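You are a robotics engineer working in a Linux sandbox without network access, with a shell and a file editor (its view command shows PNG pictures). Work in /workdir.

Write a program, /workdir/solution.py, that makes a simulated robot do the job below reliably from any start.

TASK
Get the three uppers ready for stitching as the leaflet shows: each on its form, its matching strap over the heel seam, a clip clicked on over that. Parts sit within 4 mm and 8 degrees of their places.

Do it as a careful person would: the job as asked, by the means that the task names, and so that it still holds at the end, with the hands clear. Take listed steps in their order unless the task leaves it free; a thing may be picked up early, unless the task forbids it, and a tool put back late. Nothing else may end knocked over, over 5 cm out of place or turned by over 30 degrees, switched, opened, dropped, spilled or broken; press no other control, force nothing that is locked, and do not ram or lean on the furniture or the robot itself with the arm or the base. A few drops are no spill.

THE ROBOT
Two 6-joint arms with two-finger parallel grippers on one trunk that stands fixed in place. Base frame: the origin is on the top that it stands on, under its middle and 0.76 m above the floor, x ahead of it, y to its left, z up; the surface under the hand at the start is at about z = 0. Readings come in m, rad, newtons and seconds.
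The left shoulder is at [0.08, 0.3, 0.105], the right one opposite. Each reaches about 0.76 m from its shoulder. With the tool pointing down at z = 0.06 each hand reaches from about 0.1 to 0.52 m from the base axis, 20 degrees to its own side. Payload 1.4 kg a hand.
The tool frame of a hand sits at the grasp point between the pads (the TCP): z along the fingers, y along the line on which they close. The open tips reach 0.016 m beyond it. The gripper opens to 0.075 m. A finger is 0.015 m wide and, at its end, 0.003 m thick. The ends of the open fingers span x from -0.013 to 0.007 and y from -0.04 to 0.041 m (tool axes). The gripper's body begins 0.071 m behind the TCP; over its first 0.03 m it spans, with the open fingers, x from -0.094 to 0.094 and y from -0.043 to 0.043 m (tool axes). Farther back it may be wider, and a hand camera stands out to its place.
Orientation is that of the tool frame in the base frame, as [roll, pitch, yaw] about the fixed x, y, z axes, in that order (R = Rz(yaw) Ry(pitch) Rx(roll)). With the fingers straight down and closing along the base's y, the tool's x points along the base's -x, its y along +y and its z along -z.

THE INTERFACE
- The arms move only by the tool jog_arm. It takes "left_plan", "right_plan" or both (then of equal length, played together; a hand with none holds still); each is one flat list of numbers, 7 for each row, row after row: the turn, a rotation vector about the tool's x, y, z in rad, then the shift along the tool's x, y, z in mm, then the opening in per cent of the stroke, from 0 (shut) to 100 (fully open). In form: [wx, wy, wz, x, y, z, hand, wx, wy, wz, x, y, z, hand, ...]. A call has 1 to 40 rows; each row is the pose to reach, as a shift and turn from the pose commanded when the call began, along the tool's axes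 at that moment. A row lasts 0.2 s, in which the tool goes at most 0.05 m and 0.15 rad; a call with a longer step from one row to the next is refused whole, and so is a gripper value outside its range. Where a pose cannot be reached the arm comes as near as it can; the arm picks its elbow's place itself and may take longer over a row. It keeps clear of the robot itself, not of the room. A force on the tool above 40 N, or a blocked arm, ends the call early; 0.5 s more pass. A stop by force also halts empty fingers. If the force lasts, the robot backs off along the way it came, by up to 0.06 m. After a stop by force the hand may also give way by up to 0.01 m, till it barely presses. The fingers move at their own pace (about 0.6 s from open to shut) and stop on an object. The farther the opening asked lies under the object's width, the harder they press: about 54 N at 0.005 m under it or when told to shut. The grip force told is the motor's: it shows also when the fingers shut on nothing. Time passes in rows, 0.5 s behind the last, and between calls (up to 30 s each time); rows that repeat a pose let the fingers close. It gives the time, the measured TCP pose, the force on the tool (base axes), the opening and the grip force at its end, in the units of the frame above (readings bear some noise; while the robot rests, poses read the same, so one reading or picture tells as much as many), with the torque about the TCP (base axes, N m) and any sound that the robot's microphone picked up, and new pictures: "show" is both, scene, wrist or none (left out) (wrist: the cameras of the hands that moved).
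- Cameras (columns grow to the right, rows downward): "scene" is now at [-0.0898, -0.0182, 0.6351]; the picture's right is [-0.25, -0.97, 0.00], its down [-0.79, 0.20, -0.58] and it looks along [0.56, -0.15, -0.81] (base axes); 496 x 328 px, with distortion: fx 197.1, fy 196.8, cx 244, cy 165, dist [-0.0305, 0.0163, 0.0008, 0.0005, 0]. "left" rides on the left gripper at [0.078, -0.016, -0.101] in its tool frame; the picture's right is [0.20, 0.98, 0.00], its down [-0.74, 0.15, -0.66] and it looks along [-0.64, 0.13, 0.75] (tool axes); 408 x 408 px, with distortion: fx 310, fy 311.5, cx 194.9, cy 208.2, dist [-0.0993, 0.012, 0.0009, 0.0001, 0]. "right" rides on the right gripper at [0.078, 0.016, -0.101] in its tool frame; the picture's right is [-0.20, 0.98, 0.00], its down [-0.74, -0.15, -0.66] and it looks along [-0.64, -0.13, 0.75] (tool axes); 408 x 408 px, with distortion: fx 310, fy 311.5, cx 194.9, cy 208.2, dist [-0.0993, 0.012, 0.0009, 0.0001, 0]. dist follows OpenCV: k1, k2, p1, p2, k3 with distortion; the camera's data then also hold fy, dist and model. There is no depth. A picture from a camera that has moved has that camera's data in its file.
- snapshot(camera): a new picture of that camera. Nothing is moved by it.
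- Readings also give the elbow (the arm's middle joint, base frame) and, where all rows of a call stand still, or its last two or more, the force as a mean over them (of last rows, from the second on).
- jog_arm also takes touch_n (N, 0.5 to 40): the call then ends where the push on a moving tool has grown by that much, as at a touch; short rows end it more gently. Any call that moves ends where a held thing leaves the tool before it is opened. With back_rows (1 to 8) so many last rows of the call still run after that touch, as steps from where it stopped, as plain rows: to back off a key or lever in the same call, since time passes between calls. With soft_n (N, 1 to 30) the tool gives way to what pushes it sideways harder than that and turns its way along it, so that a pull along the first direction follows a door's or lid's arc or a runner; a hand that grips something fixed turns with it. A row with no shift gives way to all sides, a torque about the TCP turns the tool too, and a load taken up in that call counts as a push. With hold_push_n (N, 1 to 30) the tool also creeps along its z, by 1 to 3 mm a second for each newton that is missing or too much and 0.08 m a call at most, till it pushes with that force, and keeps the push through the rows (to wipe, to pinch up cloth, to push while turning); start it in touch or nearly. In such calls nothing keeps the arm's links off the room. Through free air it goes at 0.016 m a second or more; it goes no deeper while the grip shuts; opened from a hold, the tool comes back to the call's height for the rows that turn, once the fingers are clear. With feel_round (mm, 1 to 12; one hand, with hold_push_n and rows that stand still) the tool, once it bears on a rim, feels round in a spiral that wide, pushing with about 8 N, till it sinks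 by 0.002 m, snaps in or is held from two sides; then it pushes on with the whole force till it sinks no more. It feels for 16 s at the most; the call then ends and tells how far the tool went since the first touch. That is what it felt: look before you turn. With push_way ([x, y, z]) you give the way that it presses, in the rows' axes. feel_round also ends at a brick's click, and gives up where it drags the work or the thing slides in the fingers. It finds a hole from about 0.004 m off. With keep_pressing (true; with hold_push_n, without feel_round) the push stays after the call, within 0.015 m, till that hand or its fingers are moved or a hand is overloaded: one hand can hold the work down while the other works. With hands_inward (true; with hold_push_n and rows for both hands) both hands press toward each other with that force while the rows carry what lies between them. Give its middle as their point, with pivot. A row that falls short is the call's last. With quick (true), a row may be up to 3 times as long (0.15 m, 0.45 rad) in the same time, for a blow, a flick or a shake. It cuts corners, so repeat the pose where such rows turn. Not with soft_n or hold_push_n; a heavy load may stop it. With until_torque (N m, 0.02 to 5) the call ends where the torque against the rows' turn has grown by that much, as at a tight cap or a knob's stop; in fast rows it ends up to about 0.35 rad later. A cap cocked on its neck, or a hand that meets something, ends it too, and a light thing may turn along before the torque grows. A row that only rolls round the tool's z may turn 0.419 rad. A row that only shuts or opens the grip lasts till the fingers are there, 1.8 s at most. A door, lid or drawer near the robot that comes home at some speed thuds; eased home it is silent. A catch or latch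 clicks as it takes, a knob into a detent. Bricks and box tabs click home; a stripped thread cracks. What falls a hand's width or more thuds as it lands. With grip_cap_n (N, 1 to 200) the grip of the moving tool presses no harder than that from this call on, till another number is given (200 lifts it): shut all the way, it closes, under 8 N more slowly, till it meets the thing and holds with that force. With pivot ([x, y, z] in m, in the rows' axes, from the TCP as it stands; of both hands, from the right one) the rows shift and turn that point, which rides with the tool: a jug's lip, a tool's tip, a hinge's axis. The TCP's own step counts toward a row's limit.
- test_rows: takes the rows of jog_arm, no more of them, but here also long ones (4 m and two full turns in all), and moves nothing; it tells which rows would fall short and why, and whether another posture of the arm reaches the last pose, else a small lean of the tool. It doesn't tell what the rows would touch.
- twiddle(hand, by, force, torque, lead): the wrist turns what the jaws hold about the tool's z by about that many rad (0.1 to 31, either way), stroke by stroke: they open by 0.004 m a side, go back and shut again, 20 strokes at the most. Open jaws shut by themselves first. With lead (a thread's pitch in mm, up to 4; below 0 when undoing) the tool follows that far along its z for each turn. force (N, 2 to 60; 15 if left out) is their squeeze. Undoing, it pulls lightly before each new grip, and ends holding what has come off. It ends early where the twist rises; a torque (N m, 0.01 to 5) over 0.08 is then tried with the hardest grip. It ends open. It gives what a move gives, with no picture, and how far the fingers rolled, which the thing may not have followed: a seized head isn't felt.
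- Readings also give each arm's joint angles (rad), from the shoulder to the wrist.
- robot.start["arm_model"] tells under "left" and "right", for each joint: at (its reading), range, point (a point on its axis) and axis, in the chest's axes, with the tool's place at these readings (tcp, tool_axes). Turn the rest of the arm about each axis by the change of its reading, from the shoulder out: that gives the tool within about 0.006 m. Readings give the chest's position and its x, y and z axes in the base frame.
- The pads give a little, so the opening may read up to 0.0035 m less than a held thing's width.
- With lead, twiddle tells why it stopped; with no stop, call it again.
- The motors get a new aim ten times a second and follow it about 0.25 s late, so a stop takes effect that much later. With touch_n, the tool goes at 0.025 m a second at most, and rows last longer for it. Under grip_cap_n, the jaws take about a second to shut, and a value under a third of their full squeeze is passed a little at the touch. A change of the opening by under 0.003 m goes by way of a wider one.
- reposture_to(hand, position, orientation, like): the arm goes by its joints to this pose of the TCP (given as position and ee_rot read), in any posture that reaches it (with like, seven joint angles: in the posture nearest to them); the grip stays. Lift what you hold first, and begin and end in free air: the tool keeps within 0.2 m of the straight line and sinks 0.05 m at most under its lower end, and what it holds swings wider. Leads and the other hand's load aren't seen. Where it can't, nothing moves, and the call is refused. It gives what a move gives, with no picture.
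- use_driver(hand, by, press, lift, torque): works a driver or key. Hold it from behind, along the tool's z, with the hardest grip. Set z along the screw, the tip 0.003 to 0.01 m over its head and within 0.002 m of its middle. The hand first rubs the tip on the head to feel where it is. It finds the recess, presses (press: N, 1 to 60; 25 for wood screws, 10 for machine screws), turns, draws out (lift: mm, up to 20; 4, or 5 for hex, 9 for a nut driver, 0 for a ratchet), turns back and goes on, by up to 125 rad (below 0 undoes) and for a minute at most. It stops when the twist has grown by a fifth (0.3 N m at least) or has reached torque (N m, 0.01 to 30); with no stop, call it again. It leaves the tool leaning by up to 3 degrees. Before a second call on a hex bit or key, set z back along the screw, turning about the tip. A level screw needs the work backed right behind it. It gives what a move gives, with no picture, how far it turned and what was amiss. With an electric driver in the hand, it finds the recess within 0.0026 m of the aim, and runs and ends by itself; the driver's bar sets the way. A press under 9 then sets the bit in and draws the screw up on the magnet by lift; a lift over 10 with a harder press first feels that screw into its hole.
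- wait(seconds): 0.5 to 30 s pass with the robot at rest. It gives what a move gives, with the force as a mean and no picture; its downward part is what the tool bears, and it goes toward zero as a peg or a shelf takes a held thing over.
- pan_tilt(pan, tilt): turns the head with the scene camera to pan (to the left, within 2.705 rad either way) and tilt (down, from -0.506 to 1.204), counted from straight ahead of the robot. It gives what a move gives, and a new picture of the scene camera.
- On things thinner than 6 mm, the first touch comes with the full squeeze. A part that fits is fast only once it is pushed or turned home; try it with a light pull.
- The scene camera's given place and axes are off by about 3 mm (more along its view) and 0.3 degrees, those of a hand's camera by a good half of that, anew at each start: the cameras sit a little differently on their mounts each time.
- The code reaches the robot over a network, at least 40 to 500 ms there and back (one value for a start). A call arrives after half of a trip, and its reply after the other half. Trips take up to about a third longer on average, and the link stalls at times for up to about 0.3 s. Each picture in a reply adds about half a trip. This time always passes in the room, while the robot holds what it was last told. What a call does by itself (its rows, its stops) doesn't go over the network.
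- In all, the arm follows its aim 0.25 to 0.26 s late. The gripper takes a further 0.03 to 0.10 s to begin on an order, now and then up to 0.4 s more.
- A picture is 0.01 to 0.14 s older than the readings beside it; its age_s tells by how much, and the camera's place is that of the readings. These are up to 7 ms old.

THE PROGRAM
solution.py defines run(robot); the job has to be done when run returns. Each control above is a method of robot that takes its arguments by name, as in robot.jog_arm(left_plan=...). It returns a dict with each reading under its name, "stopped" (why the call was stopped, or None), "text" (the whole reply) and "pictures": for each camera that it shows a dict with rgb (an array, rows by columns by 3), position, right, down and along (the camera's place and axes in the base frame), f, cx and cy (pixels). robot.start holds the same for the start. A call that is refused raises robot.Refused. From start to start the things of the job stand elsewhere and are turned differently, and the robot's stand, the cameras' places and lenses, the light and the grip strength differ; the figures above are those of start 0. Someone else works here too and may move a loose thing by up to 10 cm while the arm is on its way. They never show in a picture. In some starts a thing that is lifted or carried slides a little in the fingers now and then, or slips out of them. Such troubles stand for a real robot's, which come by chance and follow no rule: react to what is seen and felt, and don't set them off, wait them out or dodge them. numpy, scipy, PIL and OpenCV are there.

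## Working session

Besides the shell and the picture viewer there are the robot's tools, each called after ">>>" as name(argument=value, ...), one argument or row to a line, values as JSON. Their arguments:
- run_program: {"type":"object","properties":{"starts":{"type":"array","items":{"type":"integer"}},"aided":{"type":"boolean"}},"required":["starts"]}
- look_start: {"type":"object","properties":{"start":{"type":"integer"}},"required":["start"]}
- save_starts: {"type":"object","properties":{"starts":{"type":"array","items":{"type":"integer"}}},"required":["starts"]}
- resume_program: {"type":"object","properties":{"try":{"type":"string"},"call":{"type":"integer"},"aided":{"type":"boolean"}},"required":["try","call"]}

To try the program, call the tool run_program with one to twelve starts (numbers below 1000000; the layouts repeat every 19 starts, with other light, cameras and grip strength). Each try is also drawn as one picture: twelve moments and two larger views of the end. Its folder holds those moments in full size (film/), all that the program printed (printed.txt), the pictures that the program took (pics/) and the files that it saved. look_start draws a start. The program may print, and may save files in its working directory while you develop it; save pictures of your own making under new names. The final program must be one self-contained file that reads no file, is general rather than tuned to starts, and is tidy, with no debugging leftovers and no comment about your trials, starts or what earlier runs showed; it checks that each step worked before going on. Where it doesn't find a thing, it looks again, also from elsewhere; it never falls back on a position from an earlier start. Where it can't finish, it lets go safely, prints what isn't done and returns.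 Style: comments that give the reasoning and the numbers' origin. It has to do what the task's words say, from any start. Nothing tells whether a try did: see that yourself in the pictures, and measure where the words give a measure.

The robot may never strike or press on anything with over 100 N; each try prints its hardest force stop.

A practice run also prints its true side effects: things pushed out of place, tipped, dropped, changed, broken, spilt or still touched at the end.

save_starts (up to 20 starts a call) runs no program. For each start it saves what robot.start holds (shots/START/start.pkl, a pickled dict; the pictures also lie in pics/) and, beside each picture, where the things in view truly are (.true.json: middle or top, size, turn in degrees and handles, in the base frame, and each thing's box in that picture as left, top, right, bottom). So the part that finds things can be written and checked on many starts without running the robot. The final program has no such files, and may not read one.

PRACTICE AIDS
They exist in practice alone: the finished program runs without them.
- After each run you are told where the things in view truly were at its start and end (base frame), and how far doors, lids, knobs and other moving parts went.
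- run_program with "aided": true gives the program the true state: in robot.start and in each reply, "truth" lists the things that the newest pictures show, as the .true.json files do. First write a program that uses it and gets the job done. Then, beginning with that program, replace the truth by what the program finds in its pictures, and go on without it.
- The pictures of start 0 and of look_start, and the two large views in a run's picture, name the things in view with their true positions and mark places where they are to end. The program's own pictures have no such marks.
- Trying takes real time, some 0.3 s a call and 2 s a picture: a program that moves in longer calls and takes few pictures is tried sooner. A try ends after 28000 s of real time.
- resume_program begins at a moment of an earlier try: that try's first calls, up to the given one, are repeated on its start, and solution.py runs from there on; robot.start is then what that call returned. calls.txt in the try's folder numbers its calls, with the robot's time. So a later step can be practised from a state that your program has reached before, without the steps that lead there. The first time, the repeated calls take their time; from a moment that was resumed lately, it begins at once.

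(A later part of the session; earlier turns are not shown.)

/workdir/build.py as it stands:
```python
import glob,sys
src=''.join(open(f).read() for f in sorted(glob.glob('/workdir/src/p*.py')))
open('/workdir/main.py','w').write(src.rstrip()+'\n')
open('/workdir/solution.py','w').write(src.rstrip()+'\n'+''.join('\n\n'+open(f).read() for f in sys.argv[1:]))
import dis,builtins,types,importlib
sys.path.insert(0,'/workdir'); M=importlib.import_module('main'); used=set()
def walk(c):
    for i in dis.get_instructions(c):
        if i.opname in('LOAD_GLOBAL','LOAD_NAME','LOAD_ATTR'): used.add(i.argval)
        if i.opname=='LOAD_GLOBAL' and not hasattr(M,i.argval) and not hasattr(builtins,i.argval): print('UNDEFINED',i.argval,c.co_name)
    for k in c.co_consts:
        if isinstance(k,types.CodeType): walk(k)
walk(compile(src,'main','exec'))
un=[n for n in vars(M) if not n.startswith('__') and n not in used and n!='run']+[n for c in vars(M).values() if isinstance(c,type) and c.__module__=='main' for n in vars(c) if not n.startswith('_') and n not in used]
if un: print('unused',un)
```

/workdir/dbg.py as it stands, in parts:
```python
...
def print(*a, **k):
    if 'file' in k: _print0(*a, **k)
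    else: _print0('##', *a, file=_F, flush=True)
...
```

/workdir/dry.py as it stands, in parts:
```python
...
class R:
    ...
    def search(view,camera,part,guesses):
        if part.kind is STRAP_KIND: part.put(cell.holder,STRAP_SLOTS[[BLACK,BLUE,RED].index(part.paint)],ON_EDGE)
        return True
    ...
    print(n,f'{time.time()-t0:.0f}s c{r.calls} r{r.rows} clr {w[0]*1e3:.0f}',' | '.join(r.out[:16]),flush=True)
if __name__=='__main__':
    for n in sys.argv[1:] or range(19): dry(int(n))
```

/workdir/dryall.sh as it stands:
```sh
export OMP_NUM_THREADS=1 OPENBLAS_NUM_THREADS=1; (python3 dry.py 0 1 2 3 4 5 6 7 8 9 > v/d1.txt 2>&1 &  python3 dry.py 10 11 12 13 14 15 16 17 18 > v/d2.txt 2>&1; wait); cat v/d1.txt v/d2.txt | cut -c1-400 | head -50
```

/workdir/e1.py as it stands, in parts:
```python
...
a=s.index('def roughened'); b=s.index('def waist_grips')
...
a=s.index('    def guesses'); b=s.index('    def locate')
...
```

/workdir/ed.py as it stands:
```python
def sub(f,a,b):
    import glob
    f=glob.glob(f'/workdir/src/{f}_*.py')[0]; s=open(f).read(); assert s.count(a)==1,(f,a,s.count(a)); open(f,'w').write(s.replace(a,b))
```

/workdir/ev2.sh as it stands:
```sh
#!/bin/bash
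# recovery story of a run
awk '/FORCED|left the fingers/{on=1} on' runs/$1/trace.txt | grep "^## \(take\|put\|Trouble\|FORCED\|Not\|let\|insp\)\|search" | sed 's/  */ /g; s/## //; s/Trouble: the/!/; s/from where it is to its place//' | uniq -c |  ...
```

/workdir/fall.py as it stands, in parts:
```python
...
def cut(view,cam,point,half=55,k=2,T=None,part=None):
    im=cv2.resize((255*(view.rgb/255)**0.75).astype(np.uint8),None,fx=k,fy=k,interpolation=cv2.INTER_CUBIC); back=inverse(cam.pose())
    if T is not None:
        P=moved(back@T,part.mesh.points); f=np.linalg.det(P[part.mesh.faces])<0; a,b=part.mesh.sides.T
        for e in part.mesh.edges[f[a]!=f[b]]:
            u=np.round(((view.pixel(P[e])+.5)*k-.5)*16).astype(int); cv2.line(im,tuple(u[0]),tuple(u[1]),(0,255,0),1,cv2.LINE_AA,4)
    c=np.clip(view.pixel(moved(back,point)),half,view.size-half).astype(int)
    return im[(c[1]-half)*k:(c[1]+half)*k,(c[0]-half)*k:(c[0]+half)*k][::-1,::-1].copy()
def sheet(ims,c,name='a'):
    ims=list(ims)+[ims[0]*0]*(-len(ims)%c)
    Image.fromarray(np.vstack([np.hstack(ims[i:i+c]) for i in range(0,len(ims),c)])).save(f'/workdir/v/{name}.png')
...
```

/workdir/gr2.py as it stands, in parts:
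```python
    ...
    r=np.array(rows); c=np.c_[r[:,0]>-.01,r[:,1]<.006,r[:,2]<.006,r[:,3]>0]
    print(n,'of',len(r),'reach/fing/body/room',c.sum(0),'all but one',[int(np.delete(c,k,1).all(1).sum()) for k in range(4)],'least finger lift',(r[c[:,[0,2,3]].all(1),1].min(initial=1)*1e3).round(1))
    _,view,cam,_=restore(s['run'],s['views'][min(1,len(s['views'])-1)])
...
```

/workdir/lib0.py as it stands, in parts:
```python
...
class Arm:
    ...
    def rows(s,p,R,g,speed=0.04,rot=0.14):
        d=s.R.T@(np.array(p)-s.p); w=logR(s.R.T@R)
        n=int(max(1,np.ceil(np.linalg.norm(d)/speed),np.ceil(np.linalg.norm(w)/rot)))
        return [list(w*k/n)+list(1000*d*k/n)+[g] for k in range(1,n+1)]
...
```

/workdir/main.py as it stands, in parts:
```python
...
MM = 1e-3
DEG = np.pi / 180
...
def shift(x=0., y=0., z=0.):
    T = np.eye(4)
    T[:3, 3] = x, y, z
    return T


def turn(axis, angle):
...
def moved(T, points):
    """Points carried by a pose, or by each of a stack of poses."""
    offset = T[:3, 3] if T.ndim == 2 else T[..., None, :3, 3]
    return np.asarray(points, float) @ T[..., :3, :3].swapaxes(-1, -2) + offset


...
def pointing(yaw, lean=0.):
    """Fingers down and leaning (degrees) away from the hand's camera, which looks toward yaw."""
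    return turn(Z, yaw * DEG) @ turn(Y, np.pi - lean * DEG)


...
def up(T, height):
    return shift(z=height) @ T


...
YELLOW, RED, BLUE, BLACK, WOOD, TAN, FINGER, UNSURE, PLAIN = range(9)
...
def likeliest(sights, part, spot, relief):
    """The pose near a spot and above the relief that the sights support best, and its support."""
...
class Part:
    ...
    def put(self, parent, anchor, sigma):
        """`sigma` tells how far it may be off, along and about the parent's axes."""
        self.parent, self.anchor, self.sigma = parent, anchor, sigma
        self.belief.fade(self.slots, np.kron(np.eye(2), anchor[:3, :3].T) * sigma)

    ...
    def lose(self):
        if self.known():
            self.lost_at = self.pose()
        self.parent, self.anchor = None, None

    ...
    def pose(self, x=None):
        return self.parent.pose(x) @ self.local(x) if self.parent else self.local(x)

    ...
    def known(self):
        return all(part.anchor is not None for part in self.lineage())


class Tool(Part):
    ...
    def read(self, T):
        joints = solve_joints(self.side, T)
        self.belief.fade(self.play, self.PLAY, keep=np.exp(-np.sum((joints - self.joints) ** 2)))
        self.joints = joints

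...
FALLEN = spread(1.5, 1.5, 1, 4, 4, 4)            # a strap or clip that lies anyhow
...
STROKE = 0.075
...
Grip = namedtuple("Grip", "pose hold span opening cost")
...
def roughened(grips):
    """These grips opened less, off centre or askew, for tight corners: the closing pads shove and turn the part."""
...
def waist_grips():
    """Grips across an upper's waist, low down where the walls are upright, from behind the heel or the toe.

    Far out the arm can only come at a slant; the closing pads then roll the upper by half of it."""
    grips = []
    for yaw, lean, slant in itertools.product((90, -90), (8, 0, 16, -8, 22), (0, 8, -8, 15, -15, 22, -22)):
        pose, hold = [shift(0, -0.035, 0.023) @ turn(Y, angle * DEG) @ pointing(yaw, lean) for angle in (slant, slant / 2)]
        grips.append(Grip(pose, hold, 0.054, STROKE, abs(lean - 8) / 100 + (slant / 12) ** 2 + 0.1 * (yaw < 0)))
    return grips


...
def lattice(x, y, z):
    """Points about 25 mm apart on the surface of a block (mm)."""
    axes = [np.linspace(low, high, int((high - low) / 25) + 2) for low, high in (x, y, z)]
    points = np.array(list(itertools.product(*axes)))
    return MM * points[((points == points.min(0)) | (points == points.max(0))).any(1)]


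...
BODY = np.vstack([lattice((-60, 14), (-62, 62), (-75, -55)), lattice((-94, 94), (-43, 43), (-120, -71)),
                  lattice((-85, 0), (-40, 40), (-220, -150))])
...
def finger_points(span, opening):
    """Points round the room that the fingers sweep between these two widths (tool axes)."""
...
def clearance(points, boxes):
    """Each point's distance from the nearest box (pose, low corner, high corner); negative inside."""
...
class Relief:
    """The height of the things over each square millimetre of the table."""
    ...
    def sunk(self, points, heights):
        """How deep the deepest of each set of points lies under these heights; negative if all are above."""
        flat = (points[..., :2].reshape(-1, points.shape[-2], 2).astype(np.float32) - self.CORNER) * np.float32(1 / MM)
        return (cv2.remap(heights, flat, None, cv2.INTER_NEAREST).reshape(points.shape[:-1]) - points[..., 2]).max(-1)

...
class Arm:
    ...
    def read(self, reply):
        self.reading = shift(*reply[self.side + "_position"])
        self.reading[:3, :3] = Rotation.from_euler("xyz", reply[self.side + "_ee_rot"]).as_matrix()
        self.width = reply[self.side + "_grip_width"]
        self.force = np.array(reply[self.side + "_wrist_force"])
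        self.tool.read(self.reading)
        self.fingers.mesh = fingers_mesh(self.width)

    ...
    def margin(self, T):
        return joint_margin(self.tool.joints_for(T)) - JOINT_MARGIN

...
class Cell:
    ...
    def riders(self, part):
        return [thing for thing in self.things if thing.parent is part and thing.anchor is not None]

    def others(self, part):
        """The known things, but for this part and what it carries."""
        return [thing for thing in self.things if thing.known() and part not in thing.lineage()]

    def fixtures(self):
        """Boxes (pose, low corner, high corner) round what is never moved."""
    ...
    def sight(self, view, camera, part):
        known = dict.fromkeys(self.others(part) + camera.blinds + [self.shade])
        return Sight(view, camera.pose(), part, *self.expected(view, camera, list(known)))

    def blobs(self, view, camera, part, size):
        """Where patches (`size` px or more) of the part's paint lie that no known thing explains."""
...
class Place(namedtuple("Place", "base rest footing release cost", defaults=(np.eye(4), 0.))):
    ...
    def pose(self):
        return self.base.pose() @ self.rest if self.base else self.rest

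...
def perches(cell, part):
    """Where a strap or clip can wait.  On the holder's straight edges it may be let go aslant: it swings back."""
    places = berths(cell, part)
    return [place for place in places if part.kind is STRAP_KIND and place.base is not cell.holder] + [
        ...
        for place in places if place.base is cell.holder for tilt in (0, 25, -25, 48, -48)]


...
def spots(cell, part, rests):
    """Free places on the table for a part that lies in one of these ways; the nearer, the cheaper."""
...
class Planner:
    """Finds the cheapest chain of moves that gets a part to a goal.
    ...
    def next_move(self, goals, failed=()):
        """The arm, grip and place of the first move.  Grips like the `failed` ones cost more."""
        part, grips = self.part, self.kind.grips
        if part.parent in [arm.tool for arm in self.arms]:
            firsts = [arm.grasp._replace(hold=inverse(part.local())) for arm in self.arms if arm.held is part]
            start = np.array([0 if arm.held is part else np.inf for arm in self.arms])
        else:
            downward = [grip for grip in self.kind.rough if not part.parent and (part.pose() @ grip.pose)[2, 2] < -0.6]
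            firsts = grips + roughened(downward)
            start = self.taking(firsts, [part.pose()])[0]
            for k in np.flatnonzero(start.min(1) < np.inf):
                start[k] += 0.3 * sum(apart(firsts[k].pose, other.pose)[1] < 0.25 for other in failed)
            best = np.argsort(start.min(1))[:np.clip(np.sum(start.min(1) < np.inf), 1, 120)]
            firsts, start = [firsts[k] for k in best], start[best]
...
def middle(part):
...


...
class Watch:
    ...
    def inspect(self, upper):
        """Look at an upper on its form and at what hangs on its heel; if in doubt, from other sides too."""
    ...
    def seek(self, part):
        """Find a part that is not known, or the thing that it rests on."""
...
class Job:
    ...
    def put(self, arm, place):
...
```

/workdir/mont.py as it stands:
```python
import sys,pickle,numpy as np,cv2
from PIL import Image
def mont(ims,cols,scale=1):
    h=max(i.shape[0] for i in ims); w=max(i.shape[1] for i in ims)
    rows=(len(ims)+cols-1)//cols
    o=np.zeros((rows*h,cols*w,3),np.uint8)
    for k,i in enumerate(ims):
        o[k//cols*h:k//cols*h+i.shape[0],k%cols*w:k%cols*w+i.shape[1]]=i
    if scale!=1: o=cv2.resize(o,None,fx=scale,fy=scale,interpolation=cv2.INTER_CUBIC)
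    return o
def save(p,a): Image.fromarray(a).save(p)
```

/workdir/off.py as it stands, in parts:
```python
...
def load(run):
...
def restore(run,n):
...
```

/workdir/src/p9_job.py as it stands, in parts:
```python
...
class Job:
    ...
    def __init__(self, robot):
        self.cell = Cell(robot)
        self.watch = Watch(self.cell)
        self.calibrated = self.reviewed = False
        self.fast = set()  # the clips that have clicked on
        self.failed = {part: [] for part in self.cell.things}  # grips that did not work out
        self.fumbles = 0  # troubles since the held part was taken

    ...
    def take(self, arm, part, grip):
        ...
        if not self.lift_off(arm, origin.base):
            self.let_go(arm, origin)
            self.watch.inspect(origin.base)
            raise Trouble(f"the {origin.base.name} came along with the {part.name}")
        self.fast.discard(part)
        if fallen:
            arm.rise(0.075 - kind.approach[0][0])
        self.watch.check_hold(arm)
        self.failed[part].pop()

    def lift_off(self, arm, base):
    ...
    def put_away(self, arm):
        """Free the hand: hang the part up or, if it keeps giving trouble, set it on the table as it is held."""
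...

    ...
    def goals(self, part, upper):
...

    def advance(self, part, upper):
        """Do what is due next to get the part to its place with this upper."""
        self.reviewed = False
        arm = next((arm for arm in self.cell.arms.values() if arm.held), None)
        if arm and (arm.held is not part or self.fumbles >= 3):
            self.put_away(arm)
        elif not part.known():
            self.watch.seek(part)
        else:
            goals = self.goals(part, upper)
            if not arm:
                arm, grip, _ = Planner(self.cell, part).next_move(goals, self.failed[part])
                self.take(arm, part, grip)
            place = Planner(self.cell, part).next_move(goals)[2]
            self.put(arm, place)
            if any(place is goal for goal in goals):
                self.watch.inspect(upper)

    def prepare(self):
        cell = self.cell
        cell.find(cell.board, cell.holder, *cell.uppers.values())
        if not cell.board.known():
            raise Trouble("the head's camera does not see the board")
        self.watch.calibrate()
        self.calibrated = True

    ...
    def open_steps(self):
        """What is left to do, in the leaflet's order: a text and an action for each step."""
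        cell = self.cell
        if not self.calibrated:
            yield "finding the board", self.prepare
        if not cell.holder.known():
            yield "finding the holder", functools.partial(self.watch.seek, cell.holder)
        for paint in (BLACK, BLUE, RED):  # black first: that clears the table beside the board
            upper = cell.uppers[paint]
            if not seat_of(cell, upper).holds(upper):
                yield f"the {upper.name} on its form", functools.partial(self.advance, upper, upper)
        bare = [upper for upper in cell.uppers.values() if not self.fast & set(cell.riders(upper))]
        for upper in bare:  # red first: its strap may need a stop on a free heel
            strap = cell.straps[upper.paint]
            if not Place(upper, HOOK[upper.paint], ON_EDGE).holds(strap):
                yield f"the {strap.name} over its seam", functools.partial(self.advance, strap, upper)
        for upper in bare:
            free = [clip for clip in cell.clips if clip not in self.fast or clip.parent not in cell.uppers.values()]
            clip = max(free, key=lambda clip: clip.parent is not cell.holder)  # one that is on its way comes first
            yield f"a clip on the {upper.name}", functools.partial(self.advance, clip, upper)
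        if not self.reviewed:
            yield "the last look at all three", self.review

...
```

```bash
cd /workdir; ./ev2.sh 021_start20 130 | grep -v "^let\|^insp" | tail -n +27 | head -20; echo; ./ev2.sh 021_start21 130 | grep -v "^let\|^insp" | tail -n +27 | head -24; n=$(grep -n "take red strap.*from None" runs/021_start21/trace.txt | head -1 | cut -d: -f1); sed -n "$n,+26p" runs/021_start21/trace.txt | cut -c1-140
```

```text
take blue strap right W95 from None [ 158.4 -521.2 4.6 -61. 92.4 -87.6]
put blue strap on None [ 114.9 -507.6 4.3 -30.4 -113.6 107.8] tilt 0
take blue strap right W60 from None [ 114.7 -506.9 4.1 -31. -115.6 106. ]
put blue strap on blue upper [ 227.1 -442.4 70.1 -0.1 0.3 -90.2] tilt 0
take clip right A10 from holder [ 208.8 -649.2 39.7 0.6 -1. -52.3]
put clip on red upper [ 224.8 -212.5 68.9 0.2 0. 90.6] tilt 0
FORCED drop clip row 29
! clip has left the fingers.
      5 Trouble: no grip gets the clip .
Not done GIVEN UP a clip on the red upper
      6 Trouble: no grip gets the clip .
Not done GIVEN UP a clip on the black upper
Not done: a clip on the blue upper; the last look at all three.

take red strap right E-45r-17 from None [ 161.2 -205.9 6.1 -51.1 86.9 -67.2]
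! fingers met something 5 mm before the red strap.
take red strap right V-95 from None [ 160.9 -206.4 4.4 -66.2 82.1 -78.7]
! fingers met something 14 mm before the red strap.
take red strap right E-45 from None [ 161.5 -205.4 6.1 -51.1 86.9 -67.2]
! fingers met something 10 mm before the red strap.
take red strap right E-45r17 from None [ 161.3 -205.5 6.1 -51.1 86.9 -67.2]
! fingers met something 8 mm before the red strap.
take red strap right V-105r-0s-12low from None [ 161.5 -206.1 5.1 -58.4 86.3 -71. ]
! fingers met something 25 mm before the red strap.
Not done GIVEN UP the red strap over its seam
take black strap right A10 from holder [ 260.7 -625.9 63.7 0.2 -0.3 -61.7]
put black strap on black upper [ 226.8 -332. 68.3 -0. 0.1 -90.9] tilt 0
take blue strap right A10 from holder [ 281.8 -669.3 63.8 0.2 0.2 -61.9]
put blue strap on blue upper [ 226.4 -447.2 69.7 -0. 0.1 -90.7] tilt 0
FORCED drop blue strap row 9
! blue strap has left the fingers.
take blue strap right V55 from None [ 188.9 -540. 4.7 78.7 -54.1 -46.8]
put blue strap on blue upper [ 226.3 -447. 69.7 0.1 -0. 89.3] tilt 0
take blue strap right A-15 from blue upper [ 225.8 -448.2 69.6 0.1 -0.1 89.5]
put blue strap on blue upper [ 227.6 -447.5 69.8 -0.1 0. -90.6] tilt 0
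Not done: a clip on the red upper; a clip on the black upper; a clip on the blue upper; the last look at all three.
## take red strap right E-45r-17 from None [ 161.2 -205.9    6.1  -51.1   86.9  -67.2]
c209 t585 r n21 [ 139.3 -192.3   87.3] F [-0.4  0.2 -0.4] w56.9
  fit77 c210 red strap:64/69 board:60/60 fingers:168/169 cam [-0.   0.4  0.2 -0.1  0.   0.2]
c211 t587 r n4 [ 141.1 -192.9   90.6] F [ 0.2 -0.5 -0.3] w56.9
c212 t589 r n4 [ 142.  -190.5   51. ] F [-0.4 -0.1  0.6] w56.9
c213 t589 r n1 [ 141.7 -193.    48.4] F [-1.2  0.9 -0.3] w56.9
c214 t590 r n1 [ 141.1 -192.4   48.7] F [0.2 1.7 0.3] w56.9
  fit78 c215 red strap:81/82 board:73/73 fingers:167/169 cam [-0.2 -0.6 -0.1 -0.   0.   0. ]
c216 t592 r n1 [ 140.8 -192.6   45.8] F [ 0.2 -1.5  0.1] w56.9
c217 t593 r n1 [ 140.2 -191.5   43.1] F [-0.7 -1.2 -0.2] w56.9
c218 t594 r n1 [ 140.9 -192.1   40.4] F [-0.6 -1.1 -0.1] w56.9
c219 t594 r n1 [ 141.6 -190.6   36.8] F [ 0.4  0.3 -0.8] w56.9
c220 t595 r n1 [ 141.9 -189.1   33.2] F [-0.4  0.6  0.1] w56.9
c221 t596 r n1 [ 141.6 -190.4   29.5] F [ 0.3  0.  -0.5] w56.9
c222 t597 r n1 [ 141.7 -190.3   27. ] F [-1.   0.   4.1] w57.0
c223 t598 r n1 [ 141.3 -190.3   26.7] F [-0.9  0.1  5.1] w57.0
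c224 t599 r n1 [ 140.6 -190.2   26.7] F [-0.8  1.4  8.3] w57.0
c225 t600 r n1 [ 141.6 -190.4   27.2] F [0.3 1.8 2. ] w57.1
## Trouble: the fingers met something 5 mm before the red strap.
c226 t602 r n7 [ 140.6 -192.3   65.3] F [ 0.3 -1.1 -0.4] w57.1
c227 t605 r n10 [ 254.5 -190.3  169. ] F [-0.2  0.9 -0.3] w75.0
  fit79 c228 board:82/82 fingers:172/173 cam [-0.   0.7 -0.3 -0.2  0.1  0. ]
c229 t610 r n10 [ 139.  -189.    94.6] F [-0.4 -0.6 -0.2] w75.0
  fit80 c230 board:66/66 fingers:163/173 cam [ 0.2  0.3  0.5 -0.2  0.1  0. ]
c231 t614 r n12 [ 157.6 -208.5   94.6] F [0.8 0.  1.7] w75.0
  fit81 c232 board:64/64 fingers:172/173 cam [-0.1 -0.2 -0.2  0.  -0.   0. ]
c233 t624 r n13 [ 154.2 -202.6   98.6] F [0.6 0.2 0.6] w75.0
```

```bash
cd /workdir; ls runs/021_start21/film | head -20; grep -n -B7 "met something" runs/021_start21/trace.txt | cut -c1-110 | tail -28; cat > t.py <<'EOF'
from off import *
(start,log),states=load('021_start21')
import re
L=open('runs/021_start21/trace.txt').read().split('\n')
for i,l in enumerate(L):
    if 'met something' in l:
        c=int(L[i-2].split()[0][1:]); r=log[c-1][2]; n=max(k for k in states if states[k]['call']<c)
        cell,view,cam,subs=restore('021_start21',n); cell.read(r); a=cell.arms['right']; T=a.tool.pose()
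        rel=Relief(cell.others(subs[0])); b=moved(T,BODY)
        print(c,n,'z',T[:3,2]*10,'x',T[:3,0]*10,'joints',a.tool.joints*10,'body',rel.sunk(b,rel.widened)*1e3,'fing',rel.sunk(moved(T,a.fingers.mesh.points),rel.exact)*1e3,'fix',clearance(b,cell.fixtures()[1:]).min()*1e3, 'tq',np.array(r['right_wrist_torque'])*100,r['right_wrist_force'])
EOF
python3 t.py
```

```text
00_0s.png
01_65s.png
02_109s.png
03_140s.png
04_180s.png
05_246s.png
06_366s.png
07_503s.png
08_747s.png
09_909s.png
10_1090s.png
11_1232s.png
307:## Trouble: the fingers met something 14 mm before the red strap.
--
330-c273 t757 r n1 [ 143.7 -189.6   39.5] F [ 0.1 -0.2  0.8] w52.8
331-c274 t758 r n1 [ 142.9 -190.6   36. ] F [ 0.6 -0.4 -0.4] w52.8
332-c275 t759 r n1 [ 143.8 -190.7   32.9] F [-0.2 -0.4  0.2] w52.8
333-c276 t760 r n1 [ 143.6 -190.8   31.9] F [0.1 0.6 5.4] w52.8
334-c277 t760 r n1 [ 143.8 -190.7   31.8] F [-1.  -0.3  5.4] w52.4
335-c278 t761 r n1 [ 143.9 -190.8   31.8] F [-1.5  0.7  7.7] w52.4
336-c279 t762 r n1 [ 144.1 -191.3   32.4] F [0.2 0.7 0.4] w53.0
337:## Trouble: the fingers met something 10 mm before the red strap.
--
360-c301 t839 r n1 [ 143.7 -191.7   35.1] F [0.2 0.2 0.1] w56.6
361-c302 t840 r n1 [ 143.7 -191.4   31.6] F [-0.1  0.6 -0.2] w56.6
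362-c303 t840 r n1 [ 144.  -191.4   29.8] F [0.6 0.6 2.8] w56.5
363-c304 t841 r n1 [ 143.9 -191.4   29.6] F [-0.5 -0.5  3.3] w56.6
364-c305 t842 r n1 [ 144.1 -191.1   29.9] F [ 0.2 -1.   5.4] w56.6
365-c306 t843 r n1 [ 144.5 -191.3   29.7] F [ 0.4 -0.1  6.4] w56.6
366-c307 t844 r n1 [ 144.1 -191.2   30.3] F [-1.3 -0.1 -0.2] w56.6
367:## Trouble: the fingers met something 8 mm before the red strap.
--
387-c326 t917 r n1 [ 141.5 -198.5   48.6] F [ 0.9  0.3 -0.1] w24.2
388-  fit106 c327 red strap:81/82 board:76/76 fingers:130/137 cam [ 0.2 -0.8 -0.  -0.1 -0.   0.1]
389-c328 t921 r n1 [ 142.3 -200.3   45.8] F [ 0.  -0.6  0.4] w24.2
390-c329 t922 r n1 [ 142.2 -199.8   44.4] F [-0.4 -0.6  0.6] w24.2
391-c330 t923 r n1 [ 142.2 -199.8   44.3] F [-0.1 -0.5  0.3] w24.2 right hand out of reach, approached as far 
392-c331 t924 r n1 [ 142.3 -199.8   44.3] F [-0.1  0.7 -0.6] w24.2 right hand out of reach, approached as far 
393-c332 t924 r n1 [ 142.3 -201.    50.6] F [ 0.2 -0.1 -0.6] w24.2
394:## Trouble: the fingers met something 25 mm before the red strap.
224 78 z [-0.1 -6.6 -7.5] x [ 1.7 -7.4  6.5] joints [13.4  3.9 21.4 12.8  1.5 -3.9] body -13.048389522619367 fing -8.460691526246046 fix 33.06894990812435 tq [ 88. -18.  13.] [-0.8, 1.4, 8.3]
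250 85 z [  0.4  -0.3 -10. ] x [ 9.7 -2.3  0.5] joints [ 12.6  -6.1  26.1  11.    0.5 -16.9] body -38.56308740763781 fing -15.251818194961919 fix -5.030313409075019 tq [0. 1. 5.] [-0.6, -0.1, 0.5]
278 92 z [-2.4 -6.6 -7.1] x [-1.  -7.1  7. ] joints [11.6  4.7 20.6 13.6  0.6 -2.4] body -12.115910804834252 fing -4.036372271791669 fix 47.221753288058274 tq [ 68. -44.  19.] [-1.5, 0.7, 7.7]
306 99 z [-2.4 -6.4 -7.3] x [-3.9 -6.2  6.8] joints [11.   4.5 20.7 13.4  0.9  0.2] body -12.921301178515508 fing -9.422727948058457 fix 45.64735568544776 tq [78. -6. -8.] [0.4, -0.1, 6.4]
331 106 z [ 1.8 -2.  -9.6] x [ 9.4 -2.4  2.3] joints [ 15.8  -4.   25.2  11.7   1.8 -13.2] body -64.5400797122449 fing -26.233837287904453 fix 5.047533114697952 tq [1. 2. 1.] [-0.1, 0.7, -0.6]
```

View /workdir/runs/021_start21/film.png

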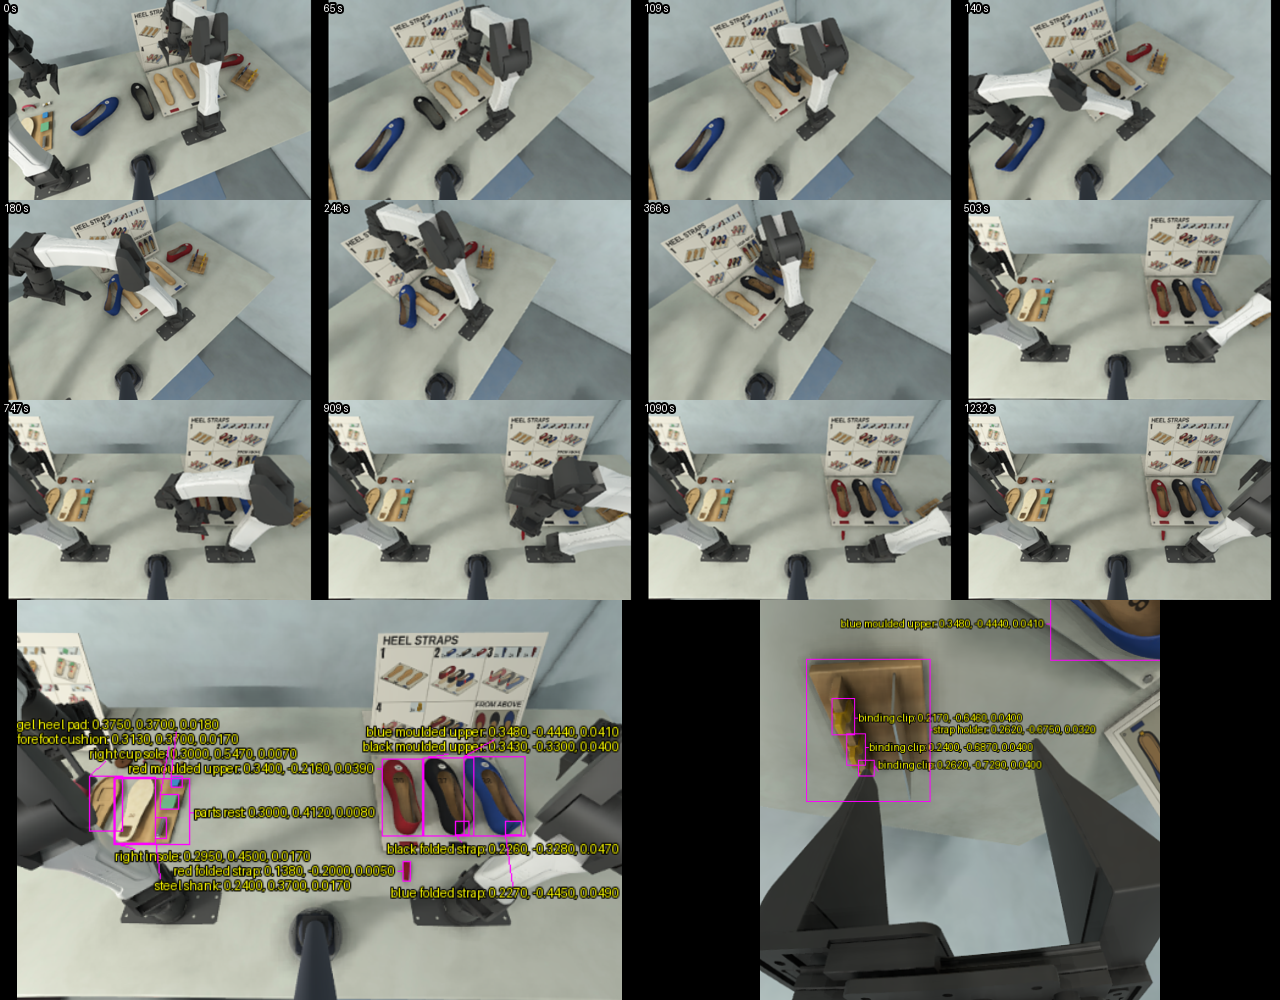

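```bash
cd /workdir; cat > t.py <<'EOF'
from off import *
import glob
for run in [d.split('/')[1] for d in sorted(glob.glob('runs/021_*')+glob.glob('runs/018_*'))]:
    try: (start,log),states=load(run)
    except Exception as e: continue
    ks=sorted(states); last=None; rows=[]
    for c,(ctl,k,r) in enumerate(log,1):
        if ctl!='jog_arm' or 'right_plan' not in k or r['right_position'][2]>0.045: continue
        R=Rotation.from_euler('xyz',r['right_ee_rot']).as_matrix()
        if abs(R[2,0])<0.4: continue
        n=max(k for k in ks if states[k]['call']<c)
        if n!=last: cell,view,cam,subs=restore(run,n); last=n
        cell.read(r); T=cell.arms['right'].tool.pose()
        h=[moved(T,np.array([(s*94,y,-z) for s in (1,-1) for y in (43,-43)])*MM)[:,2].min()*1e3 for z in (52,71)]
        F=np.array(r['right_wrist_force']); tq=np.array(r['right_wrist_torque'])
        rows.append((n,h[0],c,h[1],R[2,0],F[2],np.hypot(*tq[:2]),T[2,3]*1e3,r['right_grip_width']*1e3))
    for n in sorted({r[0] for r in rows}):
        g=[r for r in rows if r[0]==n]; b=min(g,key=lambda r:r[1]); m=max(g,key=lambda r:r[5])
        if b[1]<6: print(run[2:],f'c{b[2]} h52 {b[1]:.1f} h71 {b[3]:.1f} xz {b[4]:.2f} z {b[7]:.1f} w{b[8]:.0f} maxF {m[5]:.1f} tq {m[6]:.2f}')
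    _c=__import__('off')._c; _c.clear()
EOF
python3 t.py
```

```text
8_start14 c234 h52 -1.5 h71 13.0 xz 0.65 z 20.1 w29 maxF 9.2 tq 1.06
8_start6 c400 h52 -3.1 h71 11.5 xz 0.60 z 18.3 w29 maxF 10.2 tq 1.16
1_start20 c233 h52 -3.5 h71 11.4 xz 0.59 z 19.3 w22 maxF 11.8 tq 1.41
1_start20 c422 h52 -1.5 h71 13.1 xz 0.64 z 19.0 w28 maxF 18.3 tq 2.20
1_start20 c694 h52 2.2 h71 17.5 xz 0.57 z 17.3 w29 maxF 4.7 tq 0.10
1_start21 c224 h52 -1.2 h71 13.1 xz 0.61 z 26.6 w57 maxF 8.3 tq 0.90
1_start21 c278 h52 -1.4 h71 12.1 xz 0.67 z 31.4 w52 maxF 7.7 tq 0.81
1_start21 c306 h52 -0.9 h71 12.9 xz 0.65 z 29.6 w57 maxF 6.4 tq 0.78
1_start21 c429 h52 3.9 h71 19.3 xz 0.54 z 17.8 w29 maxF 5.3 tq 0.08
1_start23 c271 h52 3.0 h71 18.4 xz 0.59 z 19.7 w29 maxF 4.0 tq 0.13
```

```bash
cd /workdir; cat > e1.py <<'EOF'
from ed import sub
sub('p4b','''# The fingers' rail, the gripper's body with the camera, and the wrist (tool axes).
BODY = np.vstack([lattice((-60, 14), (-62, 62), (-75, -55)), lattice((-94, 94), (-43, 43), (-120, -71)),
                  lattice((-85, 0), (-40, 40), (-220, -150))])''','''# The fingers' rail, its crank, the gripper's body with the camera, and the wrist (tool axes).  By the
# torque when it touches, the crank's end comes to 53 mm of the grasp point; it needs less margin.
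BODY = np.vstack([lattice((-60, 14), (-62, 62), (-75, -55)), lattice((-94, -75), (-43, 43), (-71, -57)),
                  lattice((-94, 94), (-43, 43), (-120, -71)), lattice((-85, 0), (-40, 40), (-220, -150))])''')
EOF
python3 e1.py; python3 build.py; cat > nog.py <<'EOF'
"""Replays the pinpoint and the planning of a run: nog.py RUN [k] (the k-th 'no grip')"""
from off import *
from fall import cut,sheet
from dry import gname
import sys,re,time
def replay(run,pattern='no grip',k=0):
    L=open(f'runs/{run}/trace.txt').read().split('\n'); i=[j for j,l in enumerate(L) if re.search(pattern,l)][k]
    ns=[int(l.split()[0][3:]) for l in L[:i] if l.startswith('  fit')][-4:]
    name=re.search('(clip|red strap|blue strap|black strap)',L[i]).group(1); sights=[]; cams=[]
    for n in ns:
        cell,view,cam,_=restore(run,n); part=next(t for t in cell.things if t.name==name and not t.known())
        if not sights: spot=cell.blobs(view,cam,part,6)[0]
        sights.append(cell.sight(view,cam,part)); cams.append((view,cam))
    rel=Relief(cell.others(part)); T,sc=likeliest(sights,part,spot,rel); T=up(T,max(rel.sunk(moved(T,part.mesh.points),rel.narrowed),0)); part.put(None,T,FALLEN)
    print(run,name,sc,middle(part)*1e3,'up',T[2,:3]*10)
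    return cell,part,[cut(v,c,middle(part),66,2,T,part) for v,c in cams]
def why(cell,part):
    P=Planner(cell,part); G=part.kind.grips+roughened([g for g in part.kind.rough if (part.pose()@g.pose)[2,2]<-.6])
    T=np.array([part.pose()@g.pose for g in G]); ok=(T[:,2,2]<-0.3)&(abs(T[:,2,1])<0.42); rows=[]
    for g,t in zip([g for g,o in zip(G,ok) if o],T[ok]):
        m=max(min(a.margin(t),a.margin(up(t,part.kind.approach[-1][0]))) for a in P.arms); f=moved(t,finger_points(g.span,g.opening)); b=moved(t,BODY)
        rows.append((m,P.relief.sunk(f,P.relief.exact)+MM,P.relief.sunk(b,P.relief.widened)+8*MM,clearance(b[::3],P.fixtures).min()))
    r=np.array(rows); c=np.c_[r[:,0]>-.01,r[:,1]<.006,r[:,2]<.006,r[:,3]>0]
    print('of',len(r),'reach/fing/body/room',c.sum(0),'all but one',[int(np.delete(c,k,1).all(1).sum()) for k in range(4)],'all',c.all(1).sum(),'least finger lift',(r[c[:,[0,2,3]].all(1),1].min(initial=1)*1e3).round(1),'least body lift',(r[c[:,[0,1,3]].all(1),2].min(initial=1)*1e3).round(1))
if __name__=='__main__':
    ims=[]
    for a in sys.argv[1:]:
        a=a.split(':'); cell,part,im=replay(a[0],*a[1:2],*map(int,a[2:])); ims+=im; why(cell,part)
    sheet(ims,4)
EOF
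python3 nog.py "021_start20:no grip gets the clip" 021_start23
```

```text
unused ['poses', 'shifts']
021_start20 clip 182.51502990722656 [ 254. -197.   35.] up [-10.  -2.   1.]
of 3576 reach/fing/body/room [2145    0 2681 3352] all but one [0, 1659, 0, 0] all 0 least finger lift 24.9 least body lift 1000.0
021_start23 clip 280.2049560546875 [ 274. -101.   33.] up [-3.  9. -2.]
of 3028 reach/fing/body/room [1615    2 2092 3025] all but one [2, 1243, 0, 0] all 0 least finger lift 8.5 least body lift 1000.0
```

View /workdir/v/a.png

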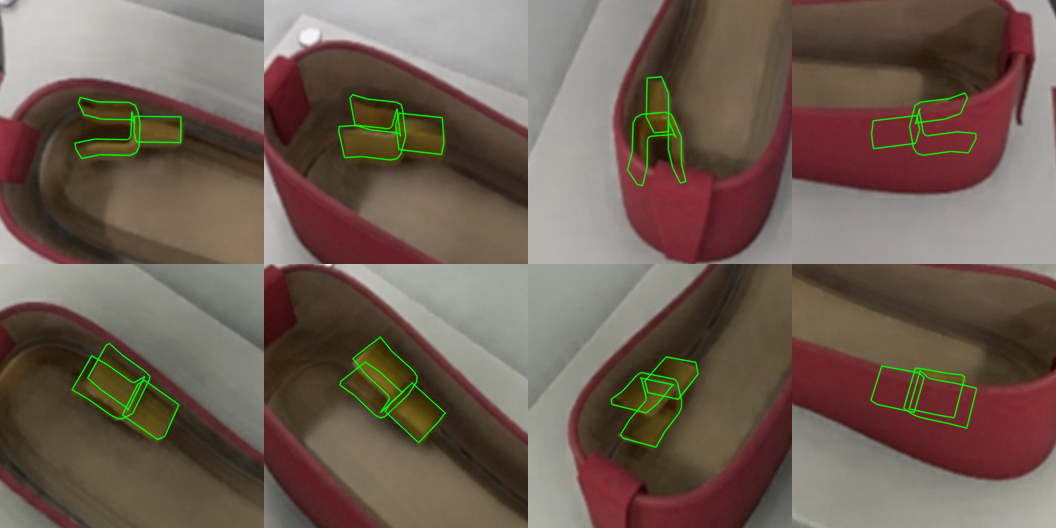

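```bash
cd /workdir; cat > e1.py <<'EOF'
from ed import sub
s=open('src/p9_job.py').read()
a=s.index('    def advance'); b=s.index('    def prepare')
s=s[:a]+'''    def advance(self, part, goals, check):
        """Do what is due next to get the part to one of the places that `goals` lists, and then `check`."""
        self.reviewed = False
        arm = next((arm for arm in self.cell.arms.values() if arm.held), None)
        if arm and (arm.held is not part or self.fumbles >= 3):
            self.put_away(arm)
        elif not part.known():
            self.watch.seek(part)
        else:
            places = goals()
            if not arm:
                try:
                    if len(self.failed[part]) >= 2 and self.make_room(part):
                        return
                    arm, grip, _ = Planner(self.cell, part).next_move(places, self.failed[part])
                except Trouble:
                    self.make_room(part)
                    raise
                self.take(arm, part, grip)
            place = Planner(self.cell, part).next_move(places)[2]
            self.put(arm, place)
            if any(place is goal for goal in places):
                check()

    def make_room(self, part):
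        """For a part that has fallen into or against an upper: plan to set that aside and get the part off the board."""
        cell = self.cell
        near = {upper: np.linalg.norm(moved(upper.pose(), upper.mesh.points) - middle(part), axis=1).min()
                for upper in cell.uppers.values() if upper.parent is cell.board}
        if part.sigma is not FALLEN or min(near.values(), default=1) > 0.11:  # so far the hand's body reaches
            return False
        upper = min(near, key=near.get)
        self.errands = [(upper, lambda: spots(cell, upper, upper.kind.rests)),
                        (part, lambda: perches(cell, part) + spots(cell, part, part.kind.rests))]
        self.failed[part].clear()
        part.lose()  # it may roll when the upper is gone
        return True

    def step(self, text, part, upper):
        return text, functools.partial(self.advance, part, lambda: self.goals(part, upper), lambda: self.watch.inspect(upper))

'''+s[b:]
open('src/p9_job.py','w').write(s)
sub('p9','''        for paint in (BLACK, BLUE, RED):  # black''','''        for part, goals in self.errands:
            yield f"the {part.name} out of the way", functools.partial(self.advance, part, goals, lambda: self.errands.pop(0))
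        for paint in (BLACK, BLUE, RED):  # black''')
sub('p9','''yield f"the {upper.name} on its form", functools.partial(self.advance, upper, upper)''','''yield self.step(f"the {upper.name} on its form", upper, upper)''')
sub('p9','''yield f"the {strap.name} over its seam", functools.partial(self.advance, strap, upper)''','''yield self.step(f"the {strap.name} over its seam", strap, upper)''')
sub('p9','''yield f"a clip on the {upper.name}", functools.partial(self.advance, clip, upper)''','''yield self.step(f"a clip on the {upper.name}", clip, upper)''')
sub('p9','''        self.failed[part].pop()
''','''        self.failed[part].clear()
''')
sub('p9','''        self.fumbles = 0  # troubles''','''        self.errands = []  # parts that must be moved out of the way first, and where to
        self.fumbles = 0  # troubles''')
sub('p4b','''        pose, hold = [shift(0, -0.035, 0.023) @ turn(Y, angle * DEG) @ pointing(yaw, lean) for angle in (slant, slant / 2)]
        grips.append(Grip(pose, hold, 0.054, STROKE, abs(lean - 8) / 100 + (slant / 12) ** 2 + 0.1 * (yaw < 0)))
''','''        pose, hold = [shift(0, -0.035, 0.023) @ turn(Y, angle * DEG) @ pointing(yaw, lean) for angle in (slant, slant / 2)]
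        if yaw > 0 or lean <= 8:  # else the crank would come down on the heel
            grips.append(Grip(pose, hold, 0.054, STROKE, abs(lean - 8) / 100 + (slant / 12) ** 2 + 0.1 * (yaw < 0)))
''')
sub('p7','''        part, grips = self.part, self.kind.grips
''','''        part, grips = self.part, self.kind.grips
        if self.cell.riders(part):  # the crank must not be over a heel with something on it
            grips = [grip for grip in grips if grip.pose[1, 0] < 0]
''')
EOF
python3 e1.py; python3 build.py; cat > t.py <<'EOF'
from off import *
for c,n in [(250,85),(331,106)]:
    (start,log),states=load('021_start21'); cell,view,cam,subs=restore('021_start21',n); cell.read(log[c-1][2]); a=cell.arms['right']; T=a.tool.pose(); b=moved(T,BODY); f=moved(T,a.fingers.mesh.points)
    F=cell.fixtures(); print(c,T[:3,3]*1e3,[ (round(clearance(b,[x]).min()*1e3),BODY[clearance(b,[x]).argmin()]*1e3,round(clearance(f,[x]).min()*1e3)) for x in F[4:6]]); print([l for l in log[c-1][2]['text'].split('\n') if 'reach' in l])
EOF
python3 t.py; bash dryall.sh | cut -c1-260
```

```text
unused ['poses', 'shifts']
250 [ 156.4 -204.3   31.6] [(59, array([-60. ,  12.4, -55. ]), 22), (-5, array([-35.3,  62. , -55. ]), 21)]
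["right hand out of reach, approached as far as the arm can: row 1 (row 1: the arm would meet the robot's body; short by 0.004 m and 0.0 rad)"]
331 [ 141.9 -199.4   44.5] [(58, array([-94. ,  21.5, -57. ]), 20), (5, array([-10.7,  62. , -55. ]), 27)]
["right hand out of reach, approached as far as the arm can: row 1 (row 1: the arm would meet the robot's body; short by 0.003 m and 0.017 rad)"]
0 35s c251 r1098 clr 5 blaU h8 | bluU h16s-8^1 | redU h8 | redS A10>black | redS B10 | blaS A10 | bluS A15v1 | cliC A10 | cliC A10 | cliC A10
1 25s c219 r994 clr 8 blaU h8 | bluU h8 | redU h16s-8^1 | redS A10 | blaS A10 | bluS A15v1 | cliC A10 | cliC A10 | cliC A10
2 24s c214 r917 clr 11 blaU h8 | bluU h-8 | redU h8 | redS A15 | blaS A10 | bluS A15v1 | cliC A10 | cliC A10 | cliC A10
3 34s c251 r1151 clr 12 blaU h8 | bluU h8 | redU h8 | redS A5>black | redS B5 | blaS A5 | bluS A0v3 | cliC A0 | cliC A10 | cliC A5
4 25s c213 r915 clr 8 blaU h8 | bluU h16 | redU h8 | redS A-5v2 | blaS A10 | bluS A15v1 | cliC A10 | cliC A10 | cliC A10
5 24s c244 r1120 clr 10 blaU h8 | bluU h22 | redU h8 | redS A0>holde/25 | redS B10 | blaS A10 | bluS A15v1 | cliC A10 | cliC A10 | cliC A10
6 23s c250 r1062 clr 13 blaU h8 | bluU h-8 | redU h16 | redS A10>black | redS B10 | blaS A10 | bluS A15v1 | cliC A10 | cliC A10 | cliC A10
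7 21s c216 r974 clr -6 blaU h-8 | bluU h8 | redU h8 | redS A-5v2 | blaS A10 | bluS A15v1 | cliC A10 | cliC A10 | cliC A10
8 24s c249 r1104 clr 13 blaU h8^7 | bluU h8 | redU h8 | redS A10>black | redS B10 | blaS A10 | bluS A15v1 | cliC A10 | cliC A10 | cliC A10
9 30s c250 r1060 clr 4 blaU h8 | bluU h22 | redU h-8s-8 | redS A10>black | redS B10 | blaS A10 | bluS A15v1 | cliC A10 | cliC A10 | cliC A10
10 31s c212 r914 clr 7 blaU h8 | bluU h22s-7^1v8 | redU h8 | redS A-10v3 | blaS A10 | bluS A15v1 | cliC A10 | cliC A10 | cliC A10
11 33s c237 r1108 clr 14 blaU h8 | bluU t8>[300.  90.] | bluU h8 | redU h8 | redS A5 | blaS A-10v3 | bluS A0v3 | cliC A5 | cliC A5 | cliC A10
12 38s c274 r1195 clr -28 blaU h8 | bluUL h8>[290. 131.] | bluU h8 | redU h-8s-22^8 | redS A10>black | redS B10 | blaS A10 | bluS A15v1 | cliC A0 | cliC A10 | cliC A10
13 28s c251 r1082 clr 9 blaU h8 | bluU h16 | redU h0 | redS A10>black | redS B10 | blaS A10 | bluS A15v1 | cliC A0 | cliC A10 | cliC A10
14 26s c215 r1117 clr 15 blaU h-8 | bluU h-8 | redU h8 | redS B-10v3 | blaS B5 | bluS A0v3 | cliC B5 | cliC A5 | cliC A5
15 25s c251 r1058 clr 7 blaU h8 | bluU h22s-14^5 | redU h8 | redS A10>black | redS B10 | blaS A0v1 | bluS A15v1 | cliC A0 | cliC A10 | cliC A10
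16 22s c215 r1059 clr 7 blaU h8 | bluU h0s-15^4 | redU h0 | redS B-5v2 | blaS A10 | bluS A15v1 | cliC A10 | cliC A10 | cliC A10
17 29s c252 r1170 clr 5 blaU h8 | bluU h16s-14^5 | redU h8 | redS A5>black | redS B5 | blaS B-10v3 | bluS A0v3 | cliC A-5 | cliC A10 | cliC A5
18 24s c215 r925 clr 14 blaU h8 | bluU h8 | redU h16 | redS A5 | blaS A10 | bluS A15v1 | cliC A10 | cliC A10 | cliC A10
```

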